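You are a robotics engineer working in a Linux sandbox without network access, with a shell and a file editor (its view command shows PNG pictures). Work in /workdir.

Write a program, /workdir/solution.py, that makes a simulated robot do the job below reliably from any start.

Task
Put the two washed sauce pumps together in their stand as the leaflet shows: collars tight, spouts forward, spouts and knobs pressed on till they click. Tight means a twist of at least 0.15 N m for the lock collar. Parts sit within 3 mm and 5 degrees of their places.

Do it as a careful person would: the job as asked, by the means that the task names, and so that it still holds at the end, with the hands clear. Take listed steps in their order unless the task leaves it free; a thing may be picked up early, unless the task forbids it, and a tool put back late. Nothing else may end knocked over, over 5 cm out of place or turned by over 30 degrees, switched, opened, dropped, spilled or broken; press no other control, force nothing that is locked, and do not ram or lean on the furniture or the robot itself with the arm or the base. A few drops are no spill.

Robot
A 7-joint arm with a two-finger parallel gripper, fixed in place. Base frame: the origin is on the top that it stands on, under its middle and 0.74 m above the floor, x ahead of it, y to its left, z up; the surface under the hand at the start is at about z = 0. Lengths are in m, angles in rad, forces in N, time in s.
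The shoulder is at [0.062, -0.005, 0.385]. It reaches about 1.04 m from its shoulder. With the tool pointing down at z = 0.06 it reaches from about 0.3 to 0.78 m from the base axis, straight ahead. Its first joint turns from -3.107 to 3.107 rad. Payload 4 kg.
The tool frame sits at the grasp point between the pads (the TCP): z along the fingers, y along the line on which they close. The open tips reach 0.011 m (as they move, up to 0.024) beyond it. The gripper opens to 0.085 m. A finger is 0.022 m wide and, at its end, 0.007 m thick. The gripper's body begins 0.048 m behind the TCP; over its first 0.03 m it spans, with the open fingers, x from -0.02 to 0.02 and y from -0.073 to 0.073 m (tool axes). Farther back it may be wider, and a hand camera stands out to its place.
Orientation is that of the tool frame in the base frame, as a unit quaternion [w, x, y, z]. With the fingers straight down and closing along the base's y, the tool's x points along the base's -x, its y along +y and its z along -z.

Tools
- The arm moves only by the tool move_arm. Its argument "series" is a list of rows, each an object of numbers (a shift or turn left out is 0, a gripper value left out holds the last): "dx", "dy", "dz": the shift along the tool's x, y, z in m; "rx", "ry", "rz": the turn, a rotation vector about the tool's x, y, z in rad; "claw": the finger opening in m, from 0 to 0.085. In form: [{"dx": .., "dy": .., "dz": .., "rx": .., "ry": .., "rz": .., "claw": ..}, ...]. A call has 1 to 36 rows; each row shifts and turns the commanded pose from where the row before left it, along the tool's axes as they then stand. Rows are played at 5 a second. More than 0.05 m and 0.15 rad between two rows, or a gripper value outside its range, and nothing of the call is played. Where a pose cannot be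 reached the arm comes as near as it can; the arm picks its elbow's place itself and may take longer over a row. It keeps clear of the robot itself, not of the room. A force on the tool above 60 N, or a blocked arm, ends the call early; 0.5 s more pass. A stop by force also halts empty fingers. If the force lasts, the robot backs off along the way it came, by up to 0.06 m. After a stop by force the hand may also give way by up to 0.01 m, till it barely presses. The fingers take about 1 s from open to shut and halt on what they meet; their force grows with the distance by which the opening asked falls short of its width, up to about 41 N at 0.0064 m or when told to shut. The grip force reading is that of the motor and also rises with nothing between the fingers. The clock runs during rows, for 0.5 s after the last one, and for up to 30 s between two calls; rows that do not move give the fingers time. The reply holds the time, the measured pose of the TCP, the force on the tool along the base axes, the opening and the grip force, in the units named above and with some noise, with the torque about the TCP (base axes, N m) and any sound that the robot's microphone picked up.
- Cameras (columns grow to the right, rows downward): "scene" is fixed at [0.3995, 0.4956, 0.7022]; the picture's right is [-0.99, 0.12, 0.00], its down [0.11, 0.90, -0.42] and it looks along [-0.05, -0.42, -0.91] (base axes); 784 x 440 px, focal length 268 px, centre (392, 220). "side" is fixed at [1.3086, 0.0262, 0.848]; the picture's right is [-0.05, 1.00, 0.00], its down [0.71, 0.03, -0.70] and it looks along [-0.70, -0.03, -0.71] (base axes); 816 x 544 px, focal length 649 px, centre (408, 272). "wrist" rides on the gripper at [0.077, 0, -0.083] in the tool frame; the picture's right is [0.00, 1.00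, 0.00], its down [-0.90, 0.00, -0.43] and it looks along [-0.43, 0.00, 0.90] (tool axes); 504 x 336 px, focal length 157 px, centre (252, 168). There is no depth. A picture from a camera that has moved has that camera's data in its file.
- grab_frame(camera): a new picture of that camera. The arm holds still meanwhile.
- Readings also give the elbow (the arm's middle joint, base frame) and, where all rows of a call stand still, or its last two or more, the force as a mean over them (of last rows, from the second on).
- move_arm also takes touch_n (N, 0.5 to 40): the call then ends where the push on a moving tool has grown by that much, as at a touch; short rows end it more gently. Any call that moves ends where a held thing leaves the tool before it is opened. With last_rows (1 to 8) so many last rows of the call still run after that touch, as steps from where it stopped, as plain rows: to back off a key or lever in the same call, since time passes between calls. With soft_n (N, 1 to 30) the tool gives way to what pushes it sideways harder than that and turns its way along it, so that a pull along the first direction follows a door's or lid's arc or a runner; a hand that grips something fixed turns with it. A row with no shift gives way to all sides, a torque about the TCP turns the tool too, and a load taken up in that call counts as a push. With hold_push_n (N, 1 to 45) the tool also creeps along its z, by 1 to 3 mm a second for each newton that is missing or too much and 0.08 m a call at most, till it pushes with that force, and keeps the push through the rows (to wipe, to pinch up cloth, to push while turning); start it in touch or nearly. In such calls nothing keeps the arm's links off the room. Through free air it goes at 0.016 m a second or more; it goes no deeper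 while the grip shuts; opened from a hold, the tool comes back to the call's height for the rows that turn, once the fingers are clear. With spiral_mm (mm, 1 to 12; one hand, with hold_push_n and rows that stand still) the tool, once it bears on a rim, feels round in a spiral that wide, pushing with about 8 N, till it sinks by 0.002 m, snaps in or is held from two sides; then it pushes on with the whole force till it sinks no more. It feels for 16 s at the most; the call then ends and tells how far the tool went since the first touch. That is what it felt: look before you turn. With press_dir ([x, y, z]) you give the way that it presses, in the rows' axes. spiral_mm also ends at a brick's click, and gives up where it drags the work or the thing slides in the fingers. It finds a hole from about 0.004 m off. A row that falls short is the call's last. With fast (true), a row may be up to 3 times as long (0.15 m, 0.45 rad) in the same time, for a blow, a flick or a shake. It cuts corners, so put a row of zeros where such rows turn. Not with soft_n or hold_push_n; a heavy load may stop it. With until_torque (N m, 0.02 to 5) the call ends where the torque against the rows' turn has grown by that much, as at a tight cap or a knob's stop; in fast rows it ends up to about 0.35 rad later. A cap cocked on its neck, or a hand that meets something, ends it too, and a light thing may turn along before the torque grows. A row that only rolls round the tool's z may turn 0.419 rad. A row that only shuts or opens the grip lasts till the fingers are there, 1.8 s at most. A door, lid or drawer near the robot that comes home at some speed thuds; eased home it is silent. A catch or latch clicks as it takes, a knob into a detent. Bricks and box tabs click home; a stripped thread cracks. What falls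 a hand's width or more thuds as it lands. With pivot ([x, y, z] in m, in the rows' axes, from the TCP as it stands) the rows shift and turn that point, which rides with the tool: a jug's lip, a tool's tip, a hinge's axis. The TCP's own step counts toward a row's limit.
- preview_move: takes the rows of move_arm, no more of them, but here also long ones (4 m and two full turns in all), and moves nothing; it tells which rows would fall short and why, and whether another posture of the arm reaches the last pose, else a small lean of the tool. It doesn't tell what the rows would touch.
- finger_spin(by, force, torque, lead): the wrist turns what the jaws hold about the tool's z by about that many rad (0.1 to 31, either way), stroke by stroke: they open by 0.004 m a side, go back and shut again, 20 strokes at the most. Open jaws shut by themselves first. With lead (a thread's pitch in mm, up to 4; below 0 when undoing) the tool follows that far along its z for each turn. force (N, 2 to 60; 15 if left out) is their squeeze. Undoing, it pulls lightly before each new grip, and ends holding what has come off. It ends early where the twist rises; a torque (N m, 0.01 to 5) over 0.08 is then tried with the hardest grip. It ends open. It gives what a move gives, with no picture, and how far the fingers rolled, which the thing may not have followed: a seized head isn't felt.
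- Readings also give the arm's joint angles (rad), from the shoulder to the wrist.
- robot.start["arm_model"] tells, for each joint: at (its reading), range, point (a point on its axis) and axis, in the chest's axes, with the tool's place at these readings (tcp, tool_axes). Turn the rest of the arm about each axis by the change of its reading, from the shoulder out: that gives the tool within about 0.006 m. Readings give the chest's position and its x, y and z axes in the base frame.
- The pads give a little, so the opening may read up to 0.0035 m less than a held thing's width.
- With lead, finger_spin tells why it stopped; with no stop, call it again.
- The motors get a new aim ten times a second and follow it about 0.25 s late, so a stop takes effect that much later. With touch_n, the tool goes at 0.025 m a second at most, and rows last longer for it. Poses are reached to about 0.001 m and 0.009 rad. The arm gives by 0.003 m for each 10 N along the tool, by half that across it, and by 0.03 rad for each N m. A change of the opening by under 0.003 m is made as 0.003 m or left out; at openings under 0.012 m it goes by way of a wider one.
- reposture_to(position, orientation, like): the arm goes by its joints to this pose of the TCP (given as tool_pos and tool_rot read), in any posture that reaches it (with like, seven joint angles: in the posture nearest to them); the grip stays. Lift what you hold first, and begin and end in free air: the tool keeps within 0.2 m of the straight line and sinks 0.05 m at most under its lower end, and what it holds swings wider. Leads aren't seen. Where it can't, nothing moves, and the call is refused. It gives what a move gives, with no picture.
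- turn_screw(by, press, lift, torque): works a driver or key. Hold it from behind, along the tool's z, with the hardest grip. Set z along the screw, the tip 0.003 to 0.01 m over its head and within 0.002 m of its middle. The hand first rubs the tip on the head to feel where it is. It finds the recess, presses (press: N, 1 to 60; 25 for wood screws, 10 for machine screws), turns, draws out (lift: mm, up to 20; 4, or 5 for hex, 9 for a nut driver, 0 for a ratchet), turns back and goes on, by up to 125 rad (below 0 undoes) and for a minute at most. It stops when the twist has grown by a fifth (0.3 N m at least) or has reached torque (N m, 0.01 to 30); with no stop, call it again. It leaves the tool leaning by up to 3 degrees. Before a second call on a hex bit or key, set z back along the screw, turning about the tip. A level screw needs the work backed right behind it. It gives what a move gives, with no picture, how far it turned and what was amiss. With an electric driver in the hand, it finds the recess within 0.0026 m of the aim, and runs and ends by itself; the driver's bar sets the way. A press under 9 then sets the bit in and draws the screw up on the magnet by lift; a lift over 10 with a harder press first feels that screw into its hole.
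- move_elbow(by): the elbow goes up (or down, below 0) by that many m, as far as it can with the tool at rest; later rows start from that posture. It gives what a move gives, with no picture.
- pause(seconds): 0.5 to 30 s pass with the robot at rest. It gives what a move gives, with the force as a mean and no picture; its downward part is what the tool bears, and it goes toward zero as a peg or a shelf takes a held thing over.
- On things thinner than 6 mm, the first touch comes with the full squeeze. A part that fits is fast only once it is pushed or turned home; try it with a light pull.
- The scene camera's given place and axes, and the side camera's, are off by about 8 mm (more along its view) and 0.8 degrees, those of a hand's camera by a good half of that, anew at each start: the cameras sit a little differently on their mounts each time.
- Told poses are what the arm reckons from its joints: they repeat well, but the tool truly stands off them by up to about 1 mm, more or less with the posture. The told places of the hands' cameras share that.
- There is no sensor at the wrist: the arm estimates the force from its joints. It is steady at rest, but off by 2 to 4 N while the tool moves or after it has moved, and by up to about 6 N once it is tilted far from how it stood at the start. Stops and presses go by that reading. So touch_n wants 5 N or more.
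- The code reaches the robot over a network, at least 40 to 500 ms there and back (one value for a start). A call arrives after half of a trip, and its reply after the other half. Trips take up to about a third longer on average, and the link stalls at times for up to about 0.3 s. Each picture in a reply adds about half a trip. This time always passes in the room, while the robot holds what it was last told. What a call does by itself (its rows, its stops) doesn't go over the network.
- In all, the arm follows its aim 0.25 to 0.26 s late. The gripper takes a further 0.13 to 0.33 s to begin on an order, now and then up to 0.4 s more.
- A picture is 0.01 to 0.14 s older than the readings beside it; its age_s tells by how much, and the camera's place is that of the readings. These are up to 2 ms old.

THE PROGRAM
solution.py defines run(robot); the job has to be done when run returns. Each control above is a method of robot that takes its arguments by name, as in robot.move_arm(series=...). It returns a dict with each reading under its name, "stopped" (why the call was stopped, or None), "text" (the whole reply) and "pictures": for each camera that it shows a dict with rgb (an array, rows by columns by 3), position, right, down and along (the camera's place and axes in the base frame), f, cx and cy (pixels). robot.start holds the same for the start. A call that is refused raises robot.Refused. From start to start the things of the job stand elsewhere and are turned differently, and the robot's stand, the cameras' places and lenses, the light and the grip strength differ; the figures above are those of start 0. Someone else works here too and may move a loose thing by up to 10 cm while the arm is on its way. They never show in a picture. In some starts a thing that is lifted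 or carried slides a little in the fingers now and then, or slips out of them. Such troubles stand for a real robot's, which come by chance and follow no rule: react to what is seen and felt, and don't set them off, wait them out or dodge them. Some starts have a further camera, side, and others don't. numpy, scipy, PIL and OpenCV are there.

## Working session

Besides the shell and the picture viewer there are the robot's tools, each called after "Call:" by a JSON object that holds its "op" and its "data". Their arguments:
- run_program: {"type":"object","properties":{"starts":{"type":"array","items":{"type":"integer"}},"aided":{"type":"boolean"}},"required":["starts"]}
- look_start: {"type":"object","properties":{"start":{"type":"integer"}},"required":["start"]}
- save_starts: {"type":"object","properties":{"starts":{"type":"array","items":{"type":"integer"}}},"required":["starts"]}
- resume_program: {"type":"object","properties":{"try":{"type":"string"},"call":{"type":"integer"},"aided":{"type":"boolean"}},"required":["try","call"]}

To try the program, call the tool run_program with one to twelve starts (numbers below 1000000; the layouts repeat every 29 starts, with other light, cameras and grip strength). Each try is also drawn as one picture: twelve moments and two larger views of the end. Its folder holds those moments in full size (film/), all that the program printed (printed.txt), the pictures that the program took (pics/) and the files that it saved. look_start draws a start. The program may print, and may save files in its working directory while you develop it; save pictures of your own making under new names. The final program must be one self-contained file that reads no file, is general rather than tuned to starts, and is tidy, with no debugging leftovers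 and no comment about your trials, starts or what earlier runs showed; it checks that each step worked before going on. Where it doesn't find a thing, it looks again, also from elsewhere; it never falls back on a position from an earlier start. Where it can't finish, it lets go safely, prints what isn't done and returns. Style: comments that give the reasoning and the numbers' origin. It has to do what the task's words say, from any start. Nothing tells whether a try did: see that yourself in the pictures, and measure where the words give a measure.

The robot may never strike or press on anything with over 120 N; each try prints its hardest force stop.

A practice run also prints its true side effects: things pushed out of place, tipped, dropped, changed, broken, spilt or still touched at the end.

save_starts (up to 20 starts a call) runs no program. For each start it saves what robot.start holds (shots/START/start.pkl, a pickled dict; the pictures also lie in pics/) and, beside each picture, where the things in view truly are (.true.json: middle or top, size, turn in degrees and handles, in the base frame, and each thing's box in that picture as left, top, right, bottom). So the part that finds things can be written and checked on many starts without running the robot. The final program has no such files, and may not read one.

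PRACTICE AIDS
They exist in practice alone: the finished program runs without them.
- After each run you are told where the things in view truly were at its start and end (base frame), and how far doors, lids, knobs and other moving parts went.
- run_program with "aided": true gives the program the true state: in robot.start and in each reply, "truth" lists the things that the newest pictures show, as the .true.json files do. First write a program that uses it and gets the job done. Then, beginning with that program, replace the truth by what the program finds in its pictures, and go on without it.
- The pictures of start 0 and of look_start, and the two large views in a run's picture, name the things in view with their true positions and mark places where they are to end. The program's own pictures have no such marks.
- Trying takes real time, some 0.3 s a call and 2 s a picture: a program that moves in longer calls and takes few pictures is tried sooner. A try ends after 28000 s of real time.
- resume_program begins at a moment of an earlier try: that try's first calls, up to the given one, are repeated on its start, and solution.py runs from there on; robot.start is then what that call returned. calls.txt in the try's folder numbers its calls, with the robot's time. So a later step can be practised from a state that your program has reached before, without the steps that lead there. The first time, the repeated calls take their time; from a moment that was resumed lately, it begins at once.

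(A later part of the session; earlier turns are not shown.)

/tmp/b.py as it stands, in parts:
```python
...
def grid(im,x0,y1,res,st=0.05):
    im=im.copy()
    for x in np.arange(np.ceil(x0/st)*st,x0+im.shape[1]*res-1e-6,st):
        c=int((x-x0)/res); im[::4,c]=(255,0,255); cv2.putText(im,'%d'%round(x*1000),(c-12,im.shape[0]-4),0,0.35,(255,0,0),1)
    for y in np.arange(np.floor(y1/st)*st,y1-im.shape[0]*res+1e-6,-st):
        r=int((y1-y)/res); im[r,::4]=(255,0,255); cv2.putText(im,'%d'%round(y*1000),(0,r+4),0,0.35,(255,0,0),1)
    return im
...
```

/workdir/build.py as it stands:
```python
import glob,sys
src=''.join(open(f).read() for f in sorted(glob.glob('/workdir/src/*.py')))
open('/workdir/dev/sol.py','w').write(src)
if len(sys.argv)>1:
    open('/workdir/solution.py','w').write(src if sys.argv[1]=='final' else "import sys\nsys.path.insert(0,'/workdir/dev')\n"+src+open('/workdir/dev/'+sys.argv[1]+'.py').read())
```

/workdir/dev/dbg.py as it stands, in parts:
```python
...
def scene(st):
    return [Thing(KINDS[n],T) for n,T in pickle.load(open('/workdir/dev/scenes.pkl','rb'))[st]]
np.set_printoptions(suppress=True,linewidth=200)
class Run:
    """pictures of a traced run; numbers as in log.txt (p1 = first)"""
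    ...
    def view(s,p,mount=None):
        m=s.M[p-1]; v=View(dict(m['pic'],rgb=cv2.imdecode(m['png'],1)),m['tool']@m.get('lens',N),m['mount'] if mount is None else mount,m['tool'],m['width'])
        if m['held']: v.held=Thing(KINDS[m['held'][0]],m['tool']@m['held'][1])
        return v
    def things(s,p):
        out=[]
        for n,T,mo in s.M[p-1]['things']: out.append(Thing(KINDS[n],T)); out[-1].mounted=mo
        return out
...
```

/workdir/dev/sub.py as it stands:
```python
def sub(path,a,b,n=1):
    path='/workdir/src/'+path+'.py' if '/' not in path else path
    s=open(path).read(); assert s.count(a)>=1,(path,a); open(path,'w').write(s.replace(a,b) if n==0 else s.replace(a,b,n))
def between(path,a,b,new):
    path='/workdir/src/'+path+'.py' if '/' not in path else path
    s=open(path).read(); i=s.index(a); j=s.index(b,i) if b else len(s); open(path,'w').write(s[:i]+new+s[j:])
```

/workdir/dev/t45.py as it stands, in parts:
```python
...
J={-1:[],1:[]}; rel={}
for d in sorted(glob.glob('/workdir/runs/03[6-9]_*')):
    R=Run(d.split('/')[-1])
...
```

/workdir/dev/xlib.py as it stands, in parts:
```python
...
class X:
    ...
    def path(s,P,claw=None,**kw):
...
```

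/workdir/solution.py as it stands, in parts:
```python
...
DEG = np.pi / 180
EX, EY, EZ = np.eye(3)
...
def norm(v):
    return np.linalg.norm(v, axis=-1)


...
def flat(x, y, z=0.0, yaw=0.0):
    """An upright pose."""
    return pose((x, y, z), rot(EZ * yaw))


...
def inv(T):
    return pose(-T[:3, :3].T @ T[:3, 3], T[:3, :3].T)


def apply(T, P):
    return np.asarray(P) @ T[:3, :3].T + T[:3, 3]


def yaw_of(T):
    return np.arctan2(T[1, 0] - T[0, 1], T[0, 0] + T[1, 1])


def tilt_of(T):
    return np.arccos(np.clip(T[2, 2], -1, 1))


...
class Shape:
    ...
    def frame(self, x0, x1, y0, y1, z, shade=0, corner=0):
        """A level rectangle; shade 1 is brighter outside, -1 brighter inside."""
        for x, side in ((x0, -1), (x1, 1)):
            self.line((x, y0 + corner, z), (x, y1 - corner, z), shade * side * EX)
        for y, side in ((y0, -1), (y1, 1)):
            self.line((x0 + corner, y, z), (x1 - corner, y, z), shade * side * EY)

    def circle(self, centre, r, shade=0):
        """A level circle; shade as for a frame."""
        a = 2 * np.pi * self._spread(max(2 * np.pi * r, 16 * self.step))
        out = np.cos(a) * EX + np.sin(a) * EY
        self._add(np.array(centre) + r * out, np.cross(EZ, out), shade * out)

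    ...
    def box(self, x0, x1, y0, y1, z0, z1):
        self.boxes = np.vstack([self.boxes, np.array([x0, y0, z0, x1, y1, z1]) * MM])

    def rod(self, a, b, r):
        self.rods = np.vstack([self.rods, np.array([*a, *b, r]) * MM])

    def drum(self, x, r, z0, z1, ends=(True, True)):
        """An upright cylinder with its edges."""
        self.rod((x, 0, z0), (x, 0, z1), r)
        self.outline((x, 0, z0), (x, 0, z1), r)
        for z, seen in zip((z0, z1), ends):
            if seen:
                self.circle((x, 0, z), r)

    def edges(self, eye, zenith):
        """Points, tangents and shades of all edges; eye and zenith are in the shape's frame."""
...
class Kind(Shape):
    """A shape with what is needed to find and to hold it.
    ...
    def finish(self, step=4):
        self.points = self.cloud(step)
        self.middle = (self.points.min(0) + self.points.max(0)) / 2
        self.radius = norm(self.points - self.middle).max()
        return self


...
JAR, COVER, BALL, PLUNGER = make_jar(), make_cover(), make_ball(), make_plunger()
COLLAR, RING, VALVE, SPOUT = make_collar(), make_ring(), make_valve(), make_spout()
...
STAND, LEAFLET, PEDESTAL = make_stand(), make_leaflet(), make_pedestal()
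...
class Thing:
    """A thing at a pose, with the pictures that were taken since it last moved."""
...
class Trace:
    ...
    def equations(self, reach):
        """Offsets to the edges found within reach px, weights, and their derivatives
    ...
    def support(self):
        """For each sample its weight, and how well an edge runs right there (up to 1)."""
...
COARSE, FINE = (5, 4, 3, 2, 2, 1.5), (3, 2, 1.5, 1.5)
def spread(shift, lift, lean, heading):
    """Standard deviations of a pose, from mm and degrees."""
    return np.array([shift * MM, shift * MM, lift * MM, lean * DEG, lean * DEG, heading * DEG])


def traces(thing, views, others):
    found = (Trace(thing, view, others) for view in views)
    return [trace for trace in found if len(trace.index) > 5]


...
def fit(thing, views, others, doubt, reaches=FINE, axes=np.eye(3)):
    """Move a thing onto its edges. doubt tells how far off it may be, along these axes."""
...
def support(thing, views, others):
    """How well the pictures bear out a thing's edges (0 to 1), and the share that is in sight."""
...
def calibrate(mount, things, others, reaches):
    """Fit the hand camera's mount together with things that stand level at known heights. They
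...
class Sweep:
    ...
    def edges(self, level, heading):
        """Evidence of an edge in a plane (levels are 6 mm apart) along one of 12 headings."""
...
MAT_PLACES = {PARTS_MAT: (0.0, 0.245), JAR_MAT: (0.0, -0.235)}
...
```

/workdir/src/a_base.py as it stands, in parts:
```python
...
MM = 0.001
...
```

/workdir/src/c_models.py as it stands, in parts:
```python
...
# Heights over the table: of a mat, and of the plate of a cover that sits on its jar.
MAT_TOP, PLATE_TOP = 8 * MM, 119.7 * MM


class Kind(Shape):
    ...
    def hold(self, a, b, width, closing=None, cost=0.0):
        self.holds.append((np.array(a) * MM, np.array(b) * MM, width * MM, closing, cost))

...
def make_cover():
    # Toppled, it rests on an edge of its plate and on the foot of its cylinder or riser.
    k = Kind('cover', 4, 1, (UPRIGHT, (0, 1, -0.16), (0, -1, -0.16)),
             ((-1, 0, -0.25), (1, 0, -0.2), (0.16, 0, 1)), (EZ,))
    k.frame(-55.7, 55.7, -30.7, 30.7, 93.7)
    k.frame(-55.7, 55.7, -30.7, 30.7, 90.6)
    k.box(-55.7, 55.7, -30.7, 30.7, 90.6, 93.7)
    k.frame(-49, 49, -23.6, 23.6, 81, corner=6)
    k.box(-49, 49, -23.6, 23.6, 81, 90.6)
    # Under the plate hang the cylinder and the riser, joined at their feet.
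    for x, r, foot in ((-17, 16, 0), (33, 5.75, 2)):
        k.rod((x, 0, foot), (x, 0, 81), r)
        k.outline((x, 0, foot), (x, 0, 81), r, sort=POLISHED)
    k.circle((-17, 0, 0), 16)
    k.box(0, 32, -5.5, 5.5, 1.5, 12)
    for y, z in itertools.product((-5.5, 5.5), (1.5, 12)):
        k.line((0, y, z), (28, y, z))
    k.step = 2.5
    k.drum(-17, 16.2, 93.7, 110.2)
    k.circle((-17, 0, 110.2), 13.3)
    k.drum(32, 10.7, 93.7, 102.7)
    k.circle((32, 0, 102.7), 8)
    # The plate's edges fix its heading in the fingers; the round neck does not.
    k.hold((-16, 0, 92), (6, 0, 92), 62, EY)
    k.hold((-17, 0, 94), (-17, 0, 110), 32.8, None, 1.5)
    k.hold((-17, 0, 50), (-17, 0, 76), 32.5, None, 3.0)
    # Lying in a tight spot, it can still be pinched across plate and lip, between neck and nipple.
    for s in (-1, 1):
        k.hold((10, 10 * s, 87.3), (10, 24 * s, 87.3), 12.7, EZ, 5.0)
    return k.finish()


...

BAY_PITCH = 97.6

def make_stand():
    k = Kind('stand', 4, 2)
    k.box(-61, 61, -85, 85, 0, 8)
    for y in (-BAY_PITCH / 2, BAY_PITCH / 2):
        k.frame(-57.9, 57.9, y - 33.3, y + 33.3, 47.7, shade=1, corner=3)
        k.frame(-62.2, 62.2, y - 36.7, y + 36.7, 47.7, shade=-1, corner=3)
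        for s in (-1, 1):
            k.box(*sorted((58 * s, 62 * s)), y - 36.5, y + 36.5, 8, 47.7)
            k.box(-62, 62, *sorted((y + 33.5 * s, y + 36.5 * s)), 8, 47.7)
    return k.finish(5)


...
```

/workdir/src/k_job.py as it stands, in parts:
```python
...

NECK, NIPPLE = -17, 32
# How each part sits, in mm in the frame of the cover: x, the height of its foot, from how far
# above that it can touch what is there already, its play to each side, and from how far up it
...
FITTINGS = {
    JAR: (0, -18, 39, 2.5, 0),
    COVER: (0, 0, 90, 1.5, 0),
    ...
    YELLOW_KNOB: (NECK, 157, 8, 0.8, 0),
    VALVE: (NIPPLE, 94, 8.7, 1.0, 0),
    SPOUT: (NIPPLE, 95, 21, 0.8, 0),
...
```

View /tmp/a.png

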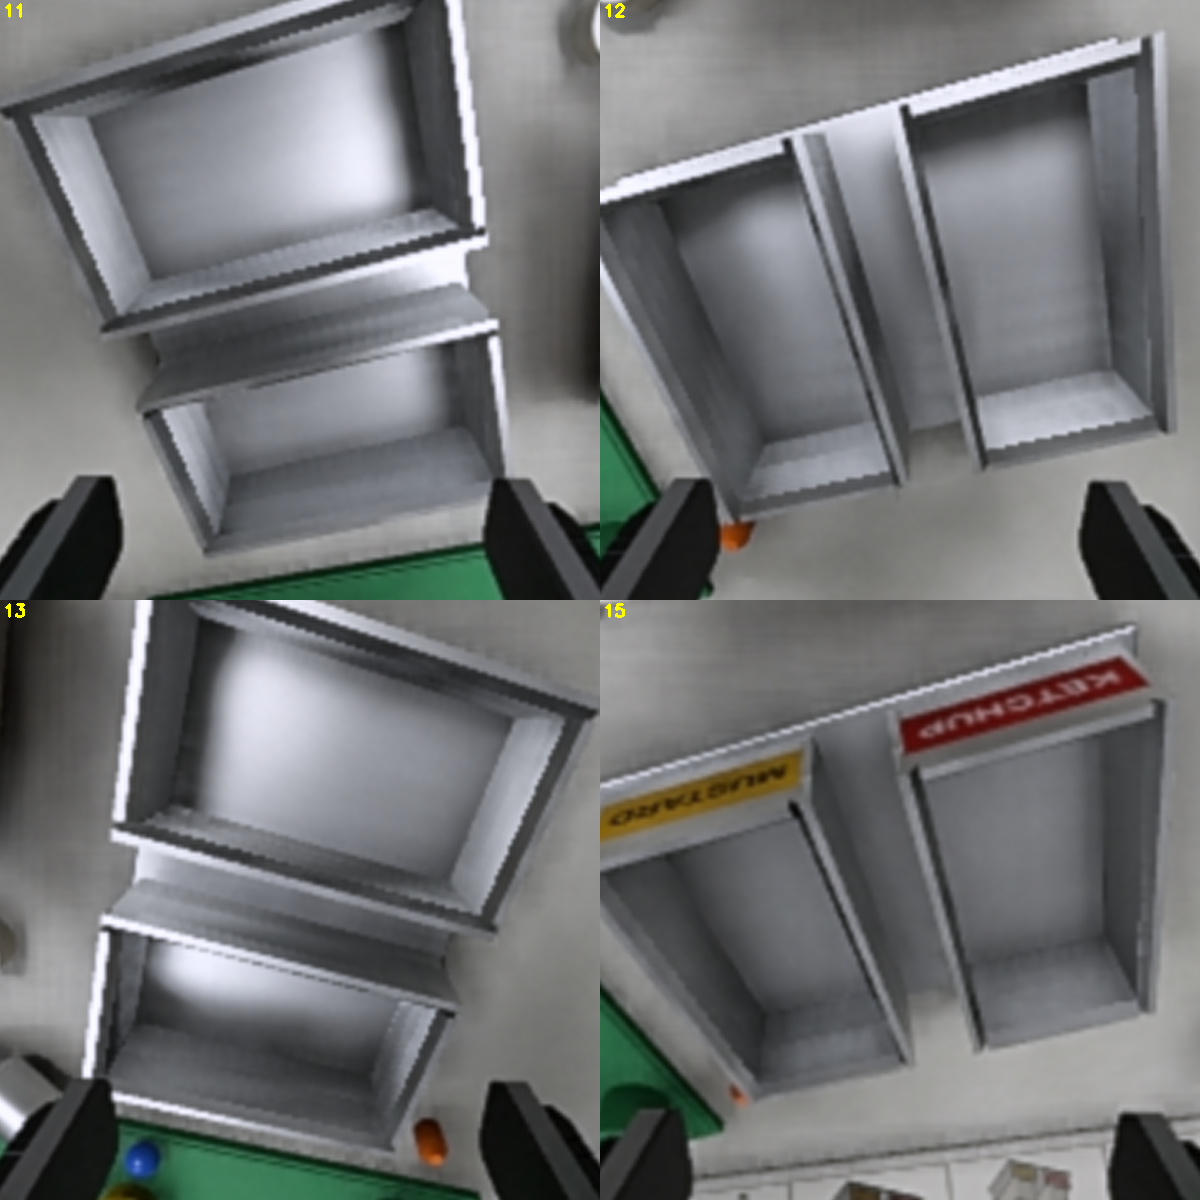

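```bash
cd /workdir && cp solution.py dev/final_v1.py && cp -r src dev/src_v1 && cat > dev/t46.py <<'E'
from dbg import *
import sys
def stand(p):
    pitch,xi,yi,xo,yo,zi,zo=p
    k = Kind('stand', 4, 2); k.box(-61, 61, -85, 85, 0, 8)
    for y in (-pitch / 2, pitch / 2):
        k.frame(-xi, xi, y - yi, y + yi, zi, shade=1, corner=3); k.frame(-xo, xo, y - yo, y + yo, zo, shade=-1, corner=3)
        for s in (-1, 1):
            k.box(*sorted((58 * s, 62 * s)), y - 36.5, y + 36.5, 8, 47); k.box(-62, 62, *sorted((y + 33.5 * s, y + 36.5 * s)), 8, 47)
    return k.finish(12)
p0=np.array([96.3,57.88,33.13,61.88,36.32,50.5,50.5])
Rs=[Run(d.split('/')[-1]) for d in sorted(glob.glob('/workdir/runs/03[6-9]_*'))[::3]]
for it in range(3):
  K0=stand(p0)
  D=[(stand(p0+0.001*e).fixed[:,:3]-K0.fixed[:,:3])/0.001 for e in np.eye(7)]
  H=np.zeros((7,7)); b=np.zeros(7); dm=[]
  for R in Rs:
    T=R.things(17); mount=R.M[17]['mount'].copy(); V=[R.view(p,mount) for p in range(1,16)]
    old=[t for t in T if t.kind is STAND][0]
    st=Thing(K0,old.T); oth=[t for t in T if t.kind is not STAND]
    level=[st]+[t for t in T if t.kind in MAT_PLACES or t.kind in (COLLAR,RING) and tilt_of(t.T)<DEG]
    for t in level: t.views=V
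    calibrate(mount,level,oth+[st],(3,2,2,1.5,1.5)); dm.append(np.r_[(mount-R.M[17]['mount'])[:3]*1000,(mount-R.M[17]['mount'])[3:]/DEG,apply(inv(old.T),st.T[:3,3])[:2]*1000])
    h=np.zeros((10,10)); g=np.zeros(10)
    for tr in traces(st,V,oth):
        o,w,J,_=tr.equations(1.5)
        A=np.c_[np.array([np.sum(J[:,:3]*(x[tr.index]@st.T[:3,:3].T),1) for x in D]).T,J[:,[0,1,5]]]
        h+=A.T@(A*w[:,None]); g+=A.T@(w*o)
    X=h[:7,7:]@np.linalg.inv(h[7:,7:]); H+=h[:7,:7]-X@h[7:,:7]; b+=g[:7]-X@g[7:]
  p0=p0+np.linalg.solve(H,b); print(np.round(p0,2),np.round(np.mean(dm,0),2),np.round(np.std(dm,0),2),flush=True)
E
dev/py t46.py
cat > dev/t47.py <<'E'
from dbg import *
names='px py z1 z2 nx nr nz nb nf ix ir iz ib if'.split()
def cover(p):
    px,py,z1,z2,nx,nr,nz,nb,nf,ix,ir,iz,ib,i_f=p
    k = Kind('cover', 4, 1)
    k.frame(-px,px,-py,py,z1); k.frame(-px,px,-py,py,z2); k.box(-px,px,-py,py,z2,z1)
    k.step=2.5
    k.drum(nx,nr,nf,nz); k.circle((nx,0,nz),nb); k.drum(ix,ir,i_f,iz); k.circle((ix,0,iz),ib)
    k.box(-49, 49, -23.6, 23.6, 81, 90.6); k.rod((-18,0,0),(-18,0,81),16)
    return k.finish(10)
p0=np.array([55.7,30.7,93.7,90.6,-18,16.2,110.2,13.3,93.7,33,10.7,102.7,8,93.7]); n=len(p0)
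data=[]
for d in sorted(glob.glob('/workdir/runs/03[6-9]_*'))[::2]:
    R=Run(d.split('/')[-1]); c=0
    for p in range(20,len(R.M)):
        T=R.things(p+1)
        if any(t.kind is PLUNGER and t.mounted for t in T): break
        v=R.view(p)
        for t in T:
            if t.kind is COVER and t.mounted and norm(t.middle-v.T[:3,3])<0.3: data.append((v,t,[o for o in T if o is not t]))
print(len(data))
for it in range(3):
    K0=cover(p0); Ks=[cover(p0+0.001*e) for e in np.eye(n)]
    H=np.eye(n)/1.0**2; b=np.zeros(n)
    for v,t,oth in data:
        c=Thing(K0,flat(*t.T[:2,3],0.026,yaw_of(t.T))); fit(c,[v],oth,spread(3,0.05,0.05,3),COARSE)
        tr=traces(c,[v],oth)
        if not tr or support(c,[v],oth)[0]<0.3: continue
        tr=tr[0]; o,w,J,_=tr.equations(1.5); e=apply(inv(c.T),v.T[:3,3]); P0=K0.edges(e,EZ)[0]
        A=np.c_[np.array([np.sum(J[:,:3]*(((k.edges(e,EZ)[0]-P0)/0.001)[tr.index]@c.T[:3,:3].T),1) for k in Ks]).T,J[:,[0,1,5]]]
        h=A.T@(A*w[:,None]); g=A.T@(w*o); X=h[:n,n:]@np.linalg.inv(h[n:,n:]+np.diag([1e4,1e4,10])); H+=h[:n,:n]-X@h[n:,:n]; b+=g[:n]-X@g[n:]
    p0=p0+np.linalg.solve(H,b); print(dict(zip(names,np.round(p0,2).tolist())),flush=True)
print(np.round(np.sqrt(np.diag(np.linalg.inv(H))),2))
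E
dev/py t47.py
```

```text
[96.01 57.93 33.01 61.57 36.12 51.78 51.62] [ 0.01  0.    0.04 -0.01 -0.   -0.01 -0.42 -0.22] [0.04 0.06 0.06 0.02 0.01 0.01 0.15 0.14]
[95.9  57.94 32.95 61.42 36.07 52.17 51.99] [ 0.02  0.03  0.07 -0.01 -0.   -0.01 -0.41 -0.26] [0.05 0.07 0.07 0.02 0.01 0.01 0.17 0.16]
[95.86 57.93 32.93 61.34 36.05 52.29 52.12] [ 0.02  0.04  0.08 -0.01 -0.01 -0.01 -0.4  -0.27] [0.04 0.07 0.07 0.02 0.01 0.01 0.17 0.17]
504
{'px': 55.44, 'py': 30.64, 'z1': 94.13, 'z2': 91.02, 'nx': -18.0, 'nr': 16.17, 'nz': 110.11, 'nb': 13.61, 'nf': 93.82, 'ix': 32.89, 'ir': 10.64, 'iz': 103.13, 'ib': 8.08, 'if': 93.95}
{'px': 55.35, 'py': 30.61, 'z1': 94.27, 'z2': 91.35, 'nx': -17.96, 'nr': 16.12, 'nz': 109.99, 'nb': 13.72, 'nf': 93.82, 'ix': 32.85, 'ir': 10.61, 'iz': 103.34, 'ib': 8.16, 'if': 93.99}
{'px': 55.31, 'py': 30.6, 'z1': 94.36, 'z2': 91.8, 'nx': -17.94, 'nr': 16.07, 'nz': 109.95, 'nb': 13.75, 'nf': 93.82, 'ix': 32.81, 'ir': 10.6, 'iz': 103.56, 'ib': 8.23, 'if': 94.02}
[0.05 0.03 0.12 0.13 0.03 0.03 0.12 0.02 1.   0.04 0.03 0.11 0.03 0.14]
```

```bash
cd /workdir && cat > dev/t48.py <<'E'
from dbg import *
import re
rows=[]
for d in sorted(glob.glob('/workdir/runs/03[6-9]_*'))[::2]:
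    R=Run(d.split('/')[-1]); n=len(R.M); S=[t for t in R.things(n) if t.kind is STAND][0].T
    F=flat(0,0,0,round(yaw_of(S)/DEG/45)*45*DEG)
    for l in [l for l in open(d+'/log.txt') if 'measured cover' in l][::2]:
        p=int(l.split()[2][1:]); m=re.search(r'cover \[(.*?)\] y(\S+) t(\S+) err\[(.*?)\]',l)
        if not m or p+1>n: continue
        mid=np.array(m[1].split(),float); true=(mid-np.array(m[4].split(),float))/1000
        T=R.things(p+1); c=min([t for t in T if t.kind is COVER],key=lambda t:norm(t.middle-true)); V=[R.view(p-1),R.view(p)]
        fit(c,V,T,spread(3,0.5,0.2,3),COARSE)
        e=lambda P:(F[:3,:3].T@(apply(c.T,P)-true))*1000
        rows.append([*e(COVER.middle),e((NECK*MM,0,0.055))[0]+18,e((NIPPLE*MM,0,0.055))[0]-33,support(c,V,T)[0]])
r=np.array(rows); print(len(r),np.round(r.mean(0),3),np.round(r.std(0),2))
E
python3 build.py; dev/py t48.py
python3 - <<'E'
import sys; sys.path.insert(0,'/workdir/dev')
from sub import sub
f='src/c_models.py'
sub(f,"MAT_TOP, PLATE_TOP = 8 * MM, 119.7 * MM\n","MAT_TOP, PLATE_TOP = 8 * MM, 120 * MM\n# Along the cover: the axis of its neck and cylinder, and that of its nipple and riser.\nNECK, NIPPLE = -18, 33\n")
sub(f,"""    k.frame(-55.7, 55.7, -30.7, 30.7, 93.7)
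    k.frame(-55.7, 55.7, -30.7, 30.7, 90.6)
    k.box(-55.7, 55.7, -30.7, 30.7, 90.6, 93.7)
    k.frame(-49, 49, -23.6, 23.6, 81, corner=6)
    k.box(-49, 49, -23.6, 23.6, 81, 90.6)
""","""    k.frame(-55.5, 55.5, -30.7, 30.7, 94)
    k.frame(-55.5, 55.5, -30.7, 30.7, 90.8)
    k.box(-55.5, 55.5, -30.7, 30.7, 90.8, 94)
    k.frame(-49, 49, -23.6, 23.6, 81, corner=6)
    k.box(-49, 49, -23.6, 23.6, 81, 90.8)
""")
sub(f,"((-17, 16, 0), (33, 5.75, 2))","((NECK, 16, 0), (NIPPLE, 5.75, 2))")
sub(f,"k.circle((-17, 0, 0), 16)","k.circle((NECK, 0, 0), 16)")
sub(f,"""    k.drum(-17, 16.2, 93.7, 110.2)
    k.circle((-17, 0, 110.2), 13.3)
    k.drum(32, 10.7, 93.7, 102.7)
    k.circle((32, 0, 102.7), 8)
""","""    k.drum(NECK, 16.2, 94, 110.1)
    k.circle((NECK, 0, 110.1), 13.6)
    k.drum(NIPPLE, 10.7, 94, 103)
    k.circle((NIPPLE, 0, 103), 8.1)
""")
sub(f,"k.hold((-17, 0, 94), (-17, 0, 110), 32.8","k.hold((NECK, 0, 94), (NECK, 0, 110), 32.8")
sub(f,"k.hold((-17, 0, 50), (-17, 0, 76), 32.5","k.hold((NECK, 0, 50), (NECK, 0, 76), 32.5")
sub(f,"BAY_PITCH = 97.6","BAY_PITCH = 96")
sub(f,"""        k.frame(-57.9, 57.9, y - 33.3, y + 33.3, 47.7, shade=1, corner=3)
        k.frame(-62.2, 62.2, y - 36.7, y + 36.7, 47.7, shade=-1, corner=3)
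        for s in (-1, 1):
            k.box(*sorted((58 * s, 62 * s)), y - 36.5, y + 36.5, 8, 47.7)
            k.box(-62, 62, *sorted((y + 33.5 * s, y + 36.5 * s)), 8, 47.7)
""","""        k.frame(-57.9, 57.9, y - 33, y + 33, 52, shade=1, corner=3)
        k.frame(-61.4, 61.4, y - 36.1, y + 36.1, 52, shade=-1, corner=3)
        for s in (-1, 1):
            k.box(*sorted((58 * s, 61.3 * s)), y - 36, y + 36, 8, 52)
            k.box(-61.3, 61.3, *sorted((y + 33.1 * s, y + 36 * s)), 8, 52)
""")
f='src/k_job.py'
sub(f,"NECK, NIPPLE = -17, 32\n","")
sub(f,"JAR: (0, -18, 39, 2.5, 0)","JAR: (0, -18, 44, 2.5, 0)")
sub(f,"VALVE: (NIPPLE, 94, 8.7, 1.0, 0)","VALVE: (NIPPLE, 94, 9, 1.0, 0)")
E
python3 build.py; dev/py t48.py; grep -n "[^0-9.]17[^0-9.]\|47\.7\|93\.7" src/*.py
```

```text
145 [-0.302  0.016  0.568  0.699 -1.306  0.59 ] [0.69 0.51 0.32 0.69 0.69 0.03]
145 [-0.386  0.022  0.414 -0.385 -0.39   0.591] [0.68 0.5  0.33 0.68 0.68 0.03]
src/c_models.py:98:    k.hold((0, 0, 7), (0, 0, 10), 17)
src/c_models.py:204:            k.rod((x, y, 8), (x, y, 35), 17)
src/f_room.py:135:# free: 17 degrees off the tool's axis, a little above the middle of the picture.
```

```bash
cd /workdir && python3 build.py trace
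```

```text
(no output)
```

Call:
{"op": "run_program", "data": {"starts": [1001,1002,1003,1007,232,235,240,229], "aided": true}}

```text
start 1001: the program ran to its end; ended at 1692 s after 1183 calls; force stops 0; side effects: none; picture: runs/041_start1001/film.png
truly, at the start (base frame, m): sauce jar middle [0.892, -0.163, 0.062], turned 41.0 degrees; pump cover middle [0.814, -0.386, 0.029], turned 134.0 degrees; valve ball middle [0.417, -0.018, 0.009], turned -82.0 degrees; pump plunger middle [0.363, 0.048, 0.077], turned -45.0 degrees; portion ring middle [0.665, 0.032, 0.008], turned -163.0 degrees; outlet valve middle [0.338, 0.017, 0.019], turned -28.0 degrees; sauce jar middle [0.75, -0.043, 0.062], turned 149.0 degrees; pump cover middle [0.653, -0.206, 0.063], turned 134.0 degrees; valve ball middle [0.15, 0.228, 0.009], turned -173.0 degrees; pump plunger middle [0.321, 0.089, 0.077], turned -45.0 degrees; portion ring middle [0.595, 0.187, 0.008], turned -10.0 degrees; outlet valve middle [0.654, 0.1, 0.011], turned 3.0 degrees; lock collar middle [0.419, 0.217, 0.017], turned -45.0 degrees; ketchup knob middle [0.368, 0.269, 0.021], turned -45.0 degrees; sauce spout middle [0.284, 0.133, 0.04], turned 135.0 degrees; lock collar middle [0.38, 0.144, 0.017], turned 31.0 degrees
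truly, at the end (base frame, m): sauce jar middle [0.514, 0.031, 0.062], turned 134.0 degrees; pump cover middle [0.514, 0.031, 0.081], turned 134.0 degrees; valve ball middle [0.572, -0.051, 0.041], turned 140.0 degrees; pump plunger middle [0.571, -0.05, 0.123], turned -73.0 degrees; portion ring middle [0.571, -0.051, 0.149], turned -167.0 degrees; outlet valve middle [0.539, 0.053, 0.131], turned -36.0 degrees; sauce jar middle [0.583, -0.037, 0.062], turned 135.0 degrees; pump cover middle [0.584, -0.038, 0.081], turned 135.0 degrees; valve ball middle [0.501, 0.018, 0.041], turned 92.0 degrees; pump plunger middle [0.501, 0.018, 0.123], turned 125.0 degrees; portion ring middle [0.501, 0.018, 0.149], turned -42.0 degrees; outlet valve middle [0.608, -0.014, 0.131], turned -72.0 degrees; lock collar middle [0.502, 0.018, 0.132], turned 106.0 degrees; ketchup knob middle [0.571, -0.05, 0.195], turned -110.0 degrees; sauce spout middle [0.625, 0.003, 0.152], turned 135.0 degrees; lock collar middle [0.571, -0.05, 0.132], turned -91.0 degrees
Trying again, as the part slipped out of the fingers.
Trying again, as the part slipped out of the fingers.
Trying again, as the part slipped out of the fingers.
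Trying again, as no spout was found.
Stopped, as no spout was found. Not done: spout forward and pressed on (yellow knob pump), centred at the end (red knob pump), centred at the end (yellow knob pump).

start 1002: the program ran to its end; ended at 2235 s after 1250 calls; force stops 0; side effects: none; picture: runs/041_start1002/film.png
truly, at the start (base frame, m): sauce jar middle [0.888, -0.145, 0.062], turned -25.0 degrees; pump cover middle [0.896, -0.268, 0.055], turned -43.0 degrees; valve ball middle [0.22, 0.207, 0.009], turned 94.0 degrees; pump plunger middle [0.363, 0.048, 0.077], turned -45.0 degrees; portion ring middle [0.301, 0.338, 0.008], turned 83.0 degrees; outlet valve middle [0.57, 0.23, 0.007], turned 133.0 degrees; sauce jar middle [0.646, 0.119, 0.054], turned 43.0 degrees; pump cover middle [0.679, -0.448, 0.025], turned 78.0 degrees; valve ball middle [0.292, 0.172, 0.017], turned -76.0 degrees; pump plunger middle [0.321, 0.089, 0.077], turned -45.0 degrees; portion ring middle [0.384, -0.084, 0.008], turned 38.0 degrees; outlet valve middle [0.181, 0.234, 0.011], turned 131.0 degrees; lock collar middle [0.419, 0.217, 0.017], turned -45.0 degrees; ketchup knob middle [0.368, 0.269, 0.021], turned -45.0 degrees; sauce spout middle [0.458, -0.044, 0.013], turned -111.0 degrees; lock collar middle [0.364, 0.171, 0.017], turned -45.0 degrees
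truly, at the end (base frame, m): sauce jar middle [0.514, 0.03, 0.062], turned -45.0 degrees; pump cover middle [0.583, -0.038, 0.081], turned 136.0 degrees; valve ball middle [0.502, 0.018, 0.041], turned -83.0 degrees; pump plunger middle [0.57, -0.051, 0.123], turned -75.0 degrees; portion ring middle [0.502, 0.017, 0.149], turned 51.0 degrees; outlet valve middle [0.606, -0.015, 0.131], turned 120.0 degrees; sauce jar middle [0.583, -0.038, 0.062], turned 135.0 degrees; pump cover middle [0.515, 0.03, 0.081], turned 135.0 degrees; valve ball middle [0.57, -0.05, 0.041], turned 16.0 degrees; pump plunger middle [0.501, 0.017, 0.123], turned 96.0 degrees; portion ring middle [0.57, -0.05, 0.149], turned 44.0 degrees; outlet valve middle [0.539, 0.053, 0.131], turned 56.0 degrees; lock collar middle [0.502, 0.017, 0.132], turned -129.0 degrees; ketchup knob middle [0.57, -0.051, 0.195], turned -97.0 degrees; sauce spout middle [0.623, 0.003, 0.152], turned 135.0 degrees; lock collar middle [0.57, -0.051, 0.132], turned 159.0 degrees
Trying again, as the part slipped out of the fingers.
Trying again, as the spout is no longer where it was.
Both pumps are assembled.

start 1003: the program ran to its end; ended at 1482 s after 1025 calls; force stops 0; side effects: none; picture: runs/041_start1003/film.png
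truly, at the start (base frame, m): sauce jar middle [0.781, -0.12, 0.062], turned 155.0 degrees; pump cover middle [0.706, -0.419, 0.055], turned -45.0 degrees; valve ball middle [0.25, 0.371, 0.009], turned -150.0 degrees; pump plunger middle [0.363, 0.048, 0.077], turned -45.0 degrees; portion ring middle [0.597, 0.121, 0.008], turned -137.0 degrees; outlet valve middle [0.501, 0.287, 0.007], turned -45.0 degrees; sauce jar middle [0.91, -0.208, 0.054], turned 131.0 degrees; pump cover middle [0.612, -0.143, 0.063], turned 138.0 degrees; valve ball middle [0.614, 0.161, 0.009], turned -139.0 degrees; pump plunger middle [0.321, 0.089, 0.077], turned -45.0 degrees; portion ring middle [0.548, 0.255, 0.012], turned 138.0 degrees; outlet valve middle [0.565, 0.166, 0.011], turned 76.0 degrees; lock collar middle [0.419, 0.217, 0.017], turned -45.0 degrees; ketchup knob middle [0.348, 0.249, 0.021], turned -33.0 degrees; sauce spout middle [0.193, -0.005, 0.013], turned -144.0 degrees; lock collar middle [0.369, 0.157, 0.017], turned -126.0 degrees
truly, at the end (base frame, m): sauce jar middle [0.583, -0.037, 0.062], turned 135.0 degrees; pump cover middle [0.513, 0.031, 0.081], turned 136.0 degrees; valve ball middle [0.5, 0.018, 0.041], turned 30.0 degrees; pump plunger middle [0.57, -0.049, 0.123], turned -75.0 degrees; portion ring middle [0.57, -0.05, 0.149], turned 100.0 degrees; outlet valve middle [0.536, 0.054, 0.131], turned -92.0 degrees; sauce jar middle [0.514, 0.031, 0.062], turned 135.0 degrees; pump cover middle [0.583, -0.036, 0.081], turned 136.0 degrees; valve ball middle [0.572, -0.05, 0.041], turned 162.0 degrees; pump plunger middle [0.5, 0.018, 0.123], turned 125.0 degrees; portion ring middle [0.501, 0.018, 0.149], turned 119.0 degrees; outlet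 valve middle [0.607, -0.013, 0.131], turned 52.0 degrees; lock collar middle [0.501, 0.018, 0.132], turned -134.0 degrees; ketchup knob middle [0.57, -0.049, 0.195], turned 120.0 degrees; sauce spout middle [0.623, 0.004, 0.152], turned 136.0 degrees; lock collar middle [0.57, -0.049, 0.132], turned 113.0 degrees
Both pumps are assembled.

start 1007: the program ran to its end; ended at 1646 s after 1091 calls; force stops 0; side effects: none; picture: runs/041_start1007/film.png
truly, at the start (base frame, m): sauce jar middle [0.795, -0.249, 0.06], turned 63.0 degrees; pump cover middle [0.656, -0.414, 0.028], turned -86.0 degrees; valve ball middle [0.317, -0.075, 0.009], turned -88.0 degrees; pump plunger middle [0.287, 0.039, 0.077], turned -45.0 degrees; portion ring middle [0.358, -0.046, 0.008], turned 175.0 degrees; outlet valve middle [0.202, 0.255, 0.007], turned -137.0 degrees; sauce jar middle [0.633, 0.056, 0.054], turned -5.0 degrees; pump cover middle [0.57, -0.197, 0.063], turned 133.0 degrees; valve ball middle [0.455, 0.266, 0.009], turned 20.0 degrees; pump plunger middle [0.245, 0.081, 0.077], turned -45.0 degrees; portion ring middle [0.152, 0.098, 0.012], turned -129.0 degrees; outlet valve middle [0.48, 0.204, 0.019], turned -33.0 degrees; lock collar middle [0.344, 0.208, 0.017], turned -45.0 degrees; ketchup knob middle [0.292, 0.26, 0.021], turned -45.0 degrees; sauce spout middle [0.192, 0.388, 0.013], turned -160.0 degrees; lock collar middle [0.322, 0.136, 0.017], turned 125.0 degrees
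truly, at the end (base frame, m): sauce jar middle [0.444, 0.03, 0.062], turned 135.0 degrees; pump cover middle [0.444, 0.03, 0.081], turned 135.0 degrees; valve ball middle [0.499, -0.05, 0.041], turned -174.0 degrees; pump plunger middle [0.499, -0.05, 0.123], turned -77.0 degrees; portion ring middle [0.5, -0.05, 0.149], turned -28.0 degrees; outlet valve middle [0.468, 0.053, 0.131], turned 41.0 degrees; sauce jar middle [0.512, -0.037, 0.062], turned -45.0 degrees; pump cover middle [0.513, -0.037, 0.081], turned 136.0 degrees; valve ball middle [0.431, 0.017, 0.041], turned -113.0 degrees; pump plunger middle [0.431, 0.017, 0.123], turned -176.0 degrees; portion ring middle [0.431, 0.017, 0.149], turned 105.0 degrees; outlet valve middle [0.536, -0.013, 0.131], turned -141.0 degrees; lock collar middle [0.431, 0.017, 0.132], turned 8.0 degrees; ketchup knob middle [0.499, -0.05, 0.195], turned 49.0 degrees; sauce spout middle [0.552, 0.004, 0.152], turned 136.0 degrees; lock collar middle [0.5, -0.05, 0.132], turned 99.0 degrees
Trying again, as the part slipped out of the fingers.
Trying again, as the spout does not sit right.
Both pumps are assembled.

start 232: the program ran to its end; ended at 1860 s after 1042 calls; force stops 0; side effects: none; picture: runs/041_start232/film.png
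truly, at the start (base frame, m): sauce jar middle [0.313, -0.343, 0.06], turned -44.0 degrees; pump cover middle [0.16, -0.207, 0.055], turned 79.0 degrees; valve ball middle [0.518, 0.449, 0.009], turned -45.0 degrees; pump plunger middle [0.542, 0.203, 0.077], turned -135.0 degrees; portion ring middle [0.618, -0.052, 0.008], turned 85.0 degrees; outlet valve middle [0.722, 0.09, 0.019], turned 140.0 degrees; sauce jar middle [0.433, -0.141, 0.062], turned 31.0 degrees; pump cover middle [0.307, -0.024, 0.063], turned -115.0 degrees; valve ball middle [0.506, 0.222, 0.017], turned -67.0 degrees; pump plunger middle [0.584, 0.245, 0.077], turned -135.0 degrees; portion ring middle [0.39, 0.079, 0.008], turned -1.0 degrees; outlet valve middle [0.807, 0.073, 0.011], turned -91.0 degrees; lock collar middle [0.712, 0.147, 0.017], turned -135.0 degrees; ketchup knob middle [0.764, 0.198, 0.021], turned -135.0 degrees; sauce spout middle [0.628, 0.281, 0.04], turned 45.0 degrees; lock collar middle [0.677, 0.212, 0.017], turned -179.0 degrees
truly, at the end (base frame, m): sauce jar middle [0.525, 0.052, 0.062], turned 45.0 degrees; pump cover middle [0.525, 0.052, 0.081], turned 45.0 degrees; valve ball middle [0.513, 0.065, 0.041], turned 122.0 degrees; pump plunger middle [0.445, -0.004, 0.123], turned 169.0 degrees; portion ring middle [0.513, 0.065, 0.149], turned -62.0 degrees; outlet valve middle [0.481, -0.039, 0.131], turned 99.0 degrees; sauce jar middle [0.459, -0.016, 0.062], turned 46.0 degrees; pump cover middle [0.458, -0.016, 0.081], turned 46.0 degrees; valve ball middle [0.444, -0.004, 0.041], turned -46.0 degrees; pump plunger middle [0.513, 0.065, 0.123], turned 171.0 degrees; portion ring middle [0.445, -0.004, 0.149], turned -143.0 degrees; outlet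 valve middle [0.549, 0.028, 0.131], turned 128.0 degrees; lock collar middle [0.445, -0.003, 0.132], turned -158.0 degrees; ketchup knob middle [0.445, -0.004, 0.195], turned -169.0 degrees; sauce spout middle [0.499, -0.056, 0.152], turned 46.0 degrees; lock collar middle [0.512, 0.065, 0.132], turned 49.0 degrees
Trying again, as the part slipped out of the fingers.
Both pumps are assembled.

start 235: the simulator could not run this start; take another

start 240: the program ran to its end; ended at 1498 s after 995 calls; force stops 0; side effects: none; picture: runs/041_start240/film.png
truly, at the start (base frame, m): sauce jar middle [0.402, -0.386, 0.062], turned -33.0 degrees; pump cover middle [0.083, -0.208, 0.025], turned 8.0 degrees; valve ball middle [0.634, -0.113, 0.009], turned 54.0 degrees; pump plunger middle [0.542, 0.132, 0.077], turned -135.0 degrees; portion ring middle [0.567, -0.169, 0.008], turned -148.0 degrees; outlet valve middle [0.645, 0.297, 0.019], turned -153.0 degrees; sauce jar middle [0.493, -0.237, 0.059], turned 137.0 degrees; pump cover middle [0.393, -0.187, 0.063], turned 55.0 degrees; valve ball middle [0.909, 0.113, 0.009], turned 173.0 degrees; pump plunger middle [0.584, 0.174, 0.077], turned -135.0 degrees; portion ring middle [0.453, 0.094, 0.008], turned 31.0 degrees; outlet valve middle [0.871, 0.13, 0.011], turned 162.0 degrees; lock collar middle [0.663, 0.04, 0.017], turned -64.0 degrees; ketchup knob middle [0.764, 0.127, 0.021], turned -135.0 degrees; sauce spout middle [0.723, 0.277, 0.013], turned 124.0 degrees; lock collar middle [0.665, 0.131, 0.017], turned -135.0 degrees
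truly, at the end (base frame, m): sauce jar middle [0.526, -0.019, 0.062], turned 45.0 degrees; pump cover middle [0.525, -0.019, 0.081], turned 45.0 degrees; valve ball middle [0.447, -0.075, 0.041], turned -96.0 degrees; pump plunger middle [0.446, -0.075, 0.123], turned -130.0 degrees; portion ring middle [0.446, -0.075, 0.149], turned 118.0 degrees; outlet valve middle [0.483, -0.11, 0.131], turned 104.0 degrees; sauce jar middle [0.459, -0.087, 0.062], turned 45.0 degrees; pump cover middle [0.459, -0.087, 0.081], turned 46.0 degrees; valve ball middle [0.513, -0.007, 0.041], turned 112.0 degrees; pump plunger middle [0.513, -0.007, 0.123], turned 159.0 degrees; portion ring middle [0.512, -0.007, 0.149], turned -122.0 degrees; outlet valve middle [0.549, -0.043, 0.131], turned 91.0 degrees; lock collar middle [0.446, -0.075, 0.132], turned -58.0 degrees; ketchup knob middle [0.446, -0.075, 0.195], turned -134.0 degrees; sauce spout middle [0.5, -0.127, 0.152], turned 45.0 degrees; lock collar middle [0.513, -0.007, 0.132], turned -99.0 degrees
Both pumps are assembled.

start 229: the program ran to its end; ended at 1614 s after 1031 calls; force stops 0; side effects: none; picture: runs/041_start229/film.png
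truly, at the start (base frame, m): sauce jar middle [0.803, -0.122, 0.062], turned 115.0 degrees; pump cover middle [0.809, -0.312, 0.055], turned 97.0 degrees; valve ball middle [0.342, 0.351, 0.009], turned 171.0 degrees; pump plunger middle [0.363, 0.048, 0.077], turned -45.0 degrees; portion ring middle [0.445, -0.097, 0.008], turned -146.0 degrees; outlet valve middle [0.584, 0.235, 0.011], turned 47.0 degrees; sauce jar middle [0.62, 0.136, 0.054], turned -151.0 degrees; pump cover middle [0.578, -0.18, 0.063], turned 124.0 degrees; valve ball middle [0.366, -0.006, 0.009], turned 97.0 degrees; pump plunger middle [0.321, 0.089, 0.077], turned -45.0 degrees; portion ring middle [0.419, 0.373, 0.008], turned 47.0 degrees; outlet valve middle [0.475, 0.095, 0.007], turned 48.0 degrees; lock collar middle [0.419, 0.217, 0.017], turned -45.0 degrees; ketchup knob middle [0.368, 0.269, 0.021], turned -45.0 degrees; sauce spout middle [0.206, 0.108, 0.013], turned -86.0 degrees; lock collar middle [0.364, 0.171, 0.017], turned -45.0 degrees
truly, at the end (base frame, m): sauce jar middle [0.515, 0.031, 0.062], turned 135.0 degrees; pump cover middle [0.514, 0.031, 0.081], turned 136.0 degrees; valve ball middle [0.503, 0.018, 0.041], turned -58.0 degrees; pump plunger middle [0.571, -0.05, 0.123], turned -68.0 degrees; portion ring middle [0.571, -0.05, 0.149], turned -2.0 degrees; outlet valve middle [0.537, 0.054, 0.131], turned -3.0 degrees; sauce jar middle [0.583, -0.037, 0.062], turned 135.0 degrees; pump cover middle [0.584, -0.037, 0.081], turned 135.0 degrees; valve ball middle [0.572, -0.049, 0.041], turned -34.0 degrees; pump plunger middle [0.501, 0.017, 0.123], turned 131.0 degrees; portion ring middle [0.501, 0.018, 0.149], turned -82.0 degrees; outlet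 valve middle [0.607, -0.013, 0.131], turned -92.0 degrees; lock collar middle [0.502, 0.018, 0.132], turned -128.0 degrees; ketchup knob middle [0.571, -0.05, 0.195], turned -106.0 degrees; sauce spout middle [0.624, 0.004, 0.152], turned 135.0 degrees; lock collar middle [0.571, -0.05, 0.132], turned -165.0 degrees
Both pumps are assembled.
```

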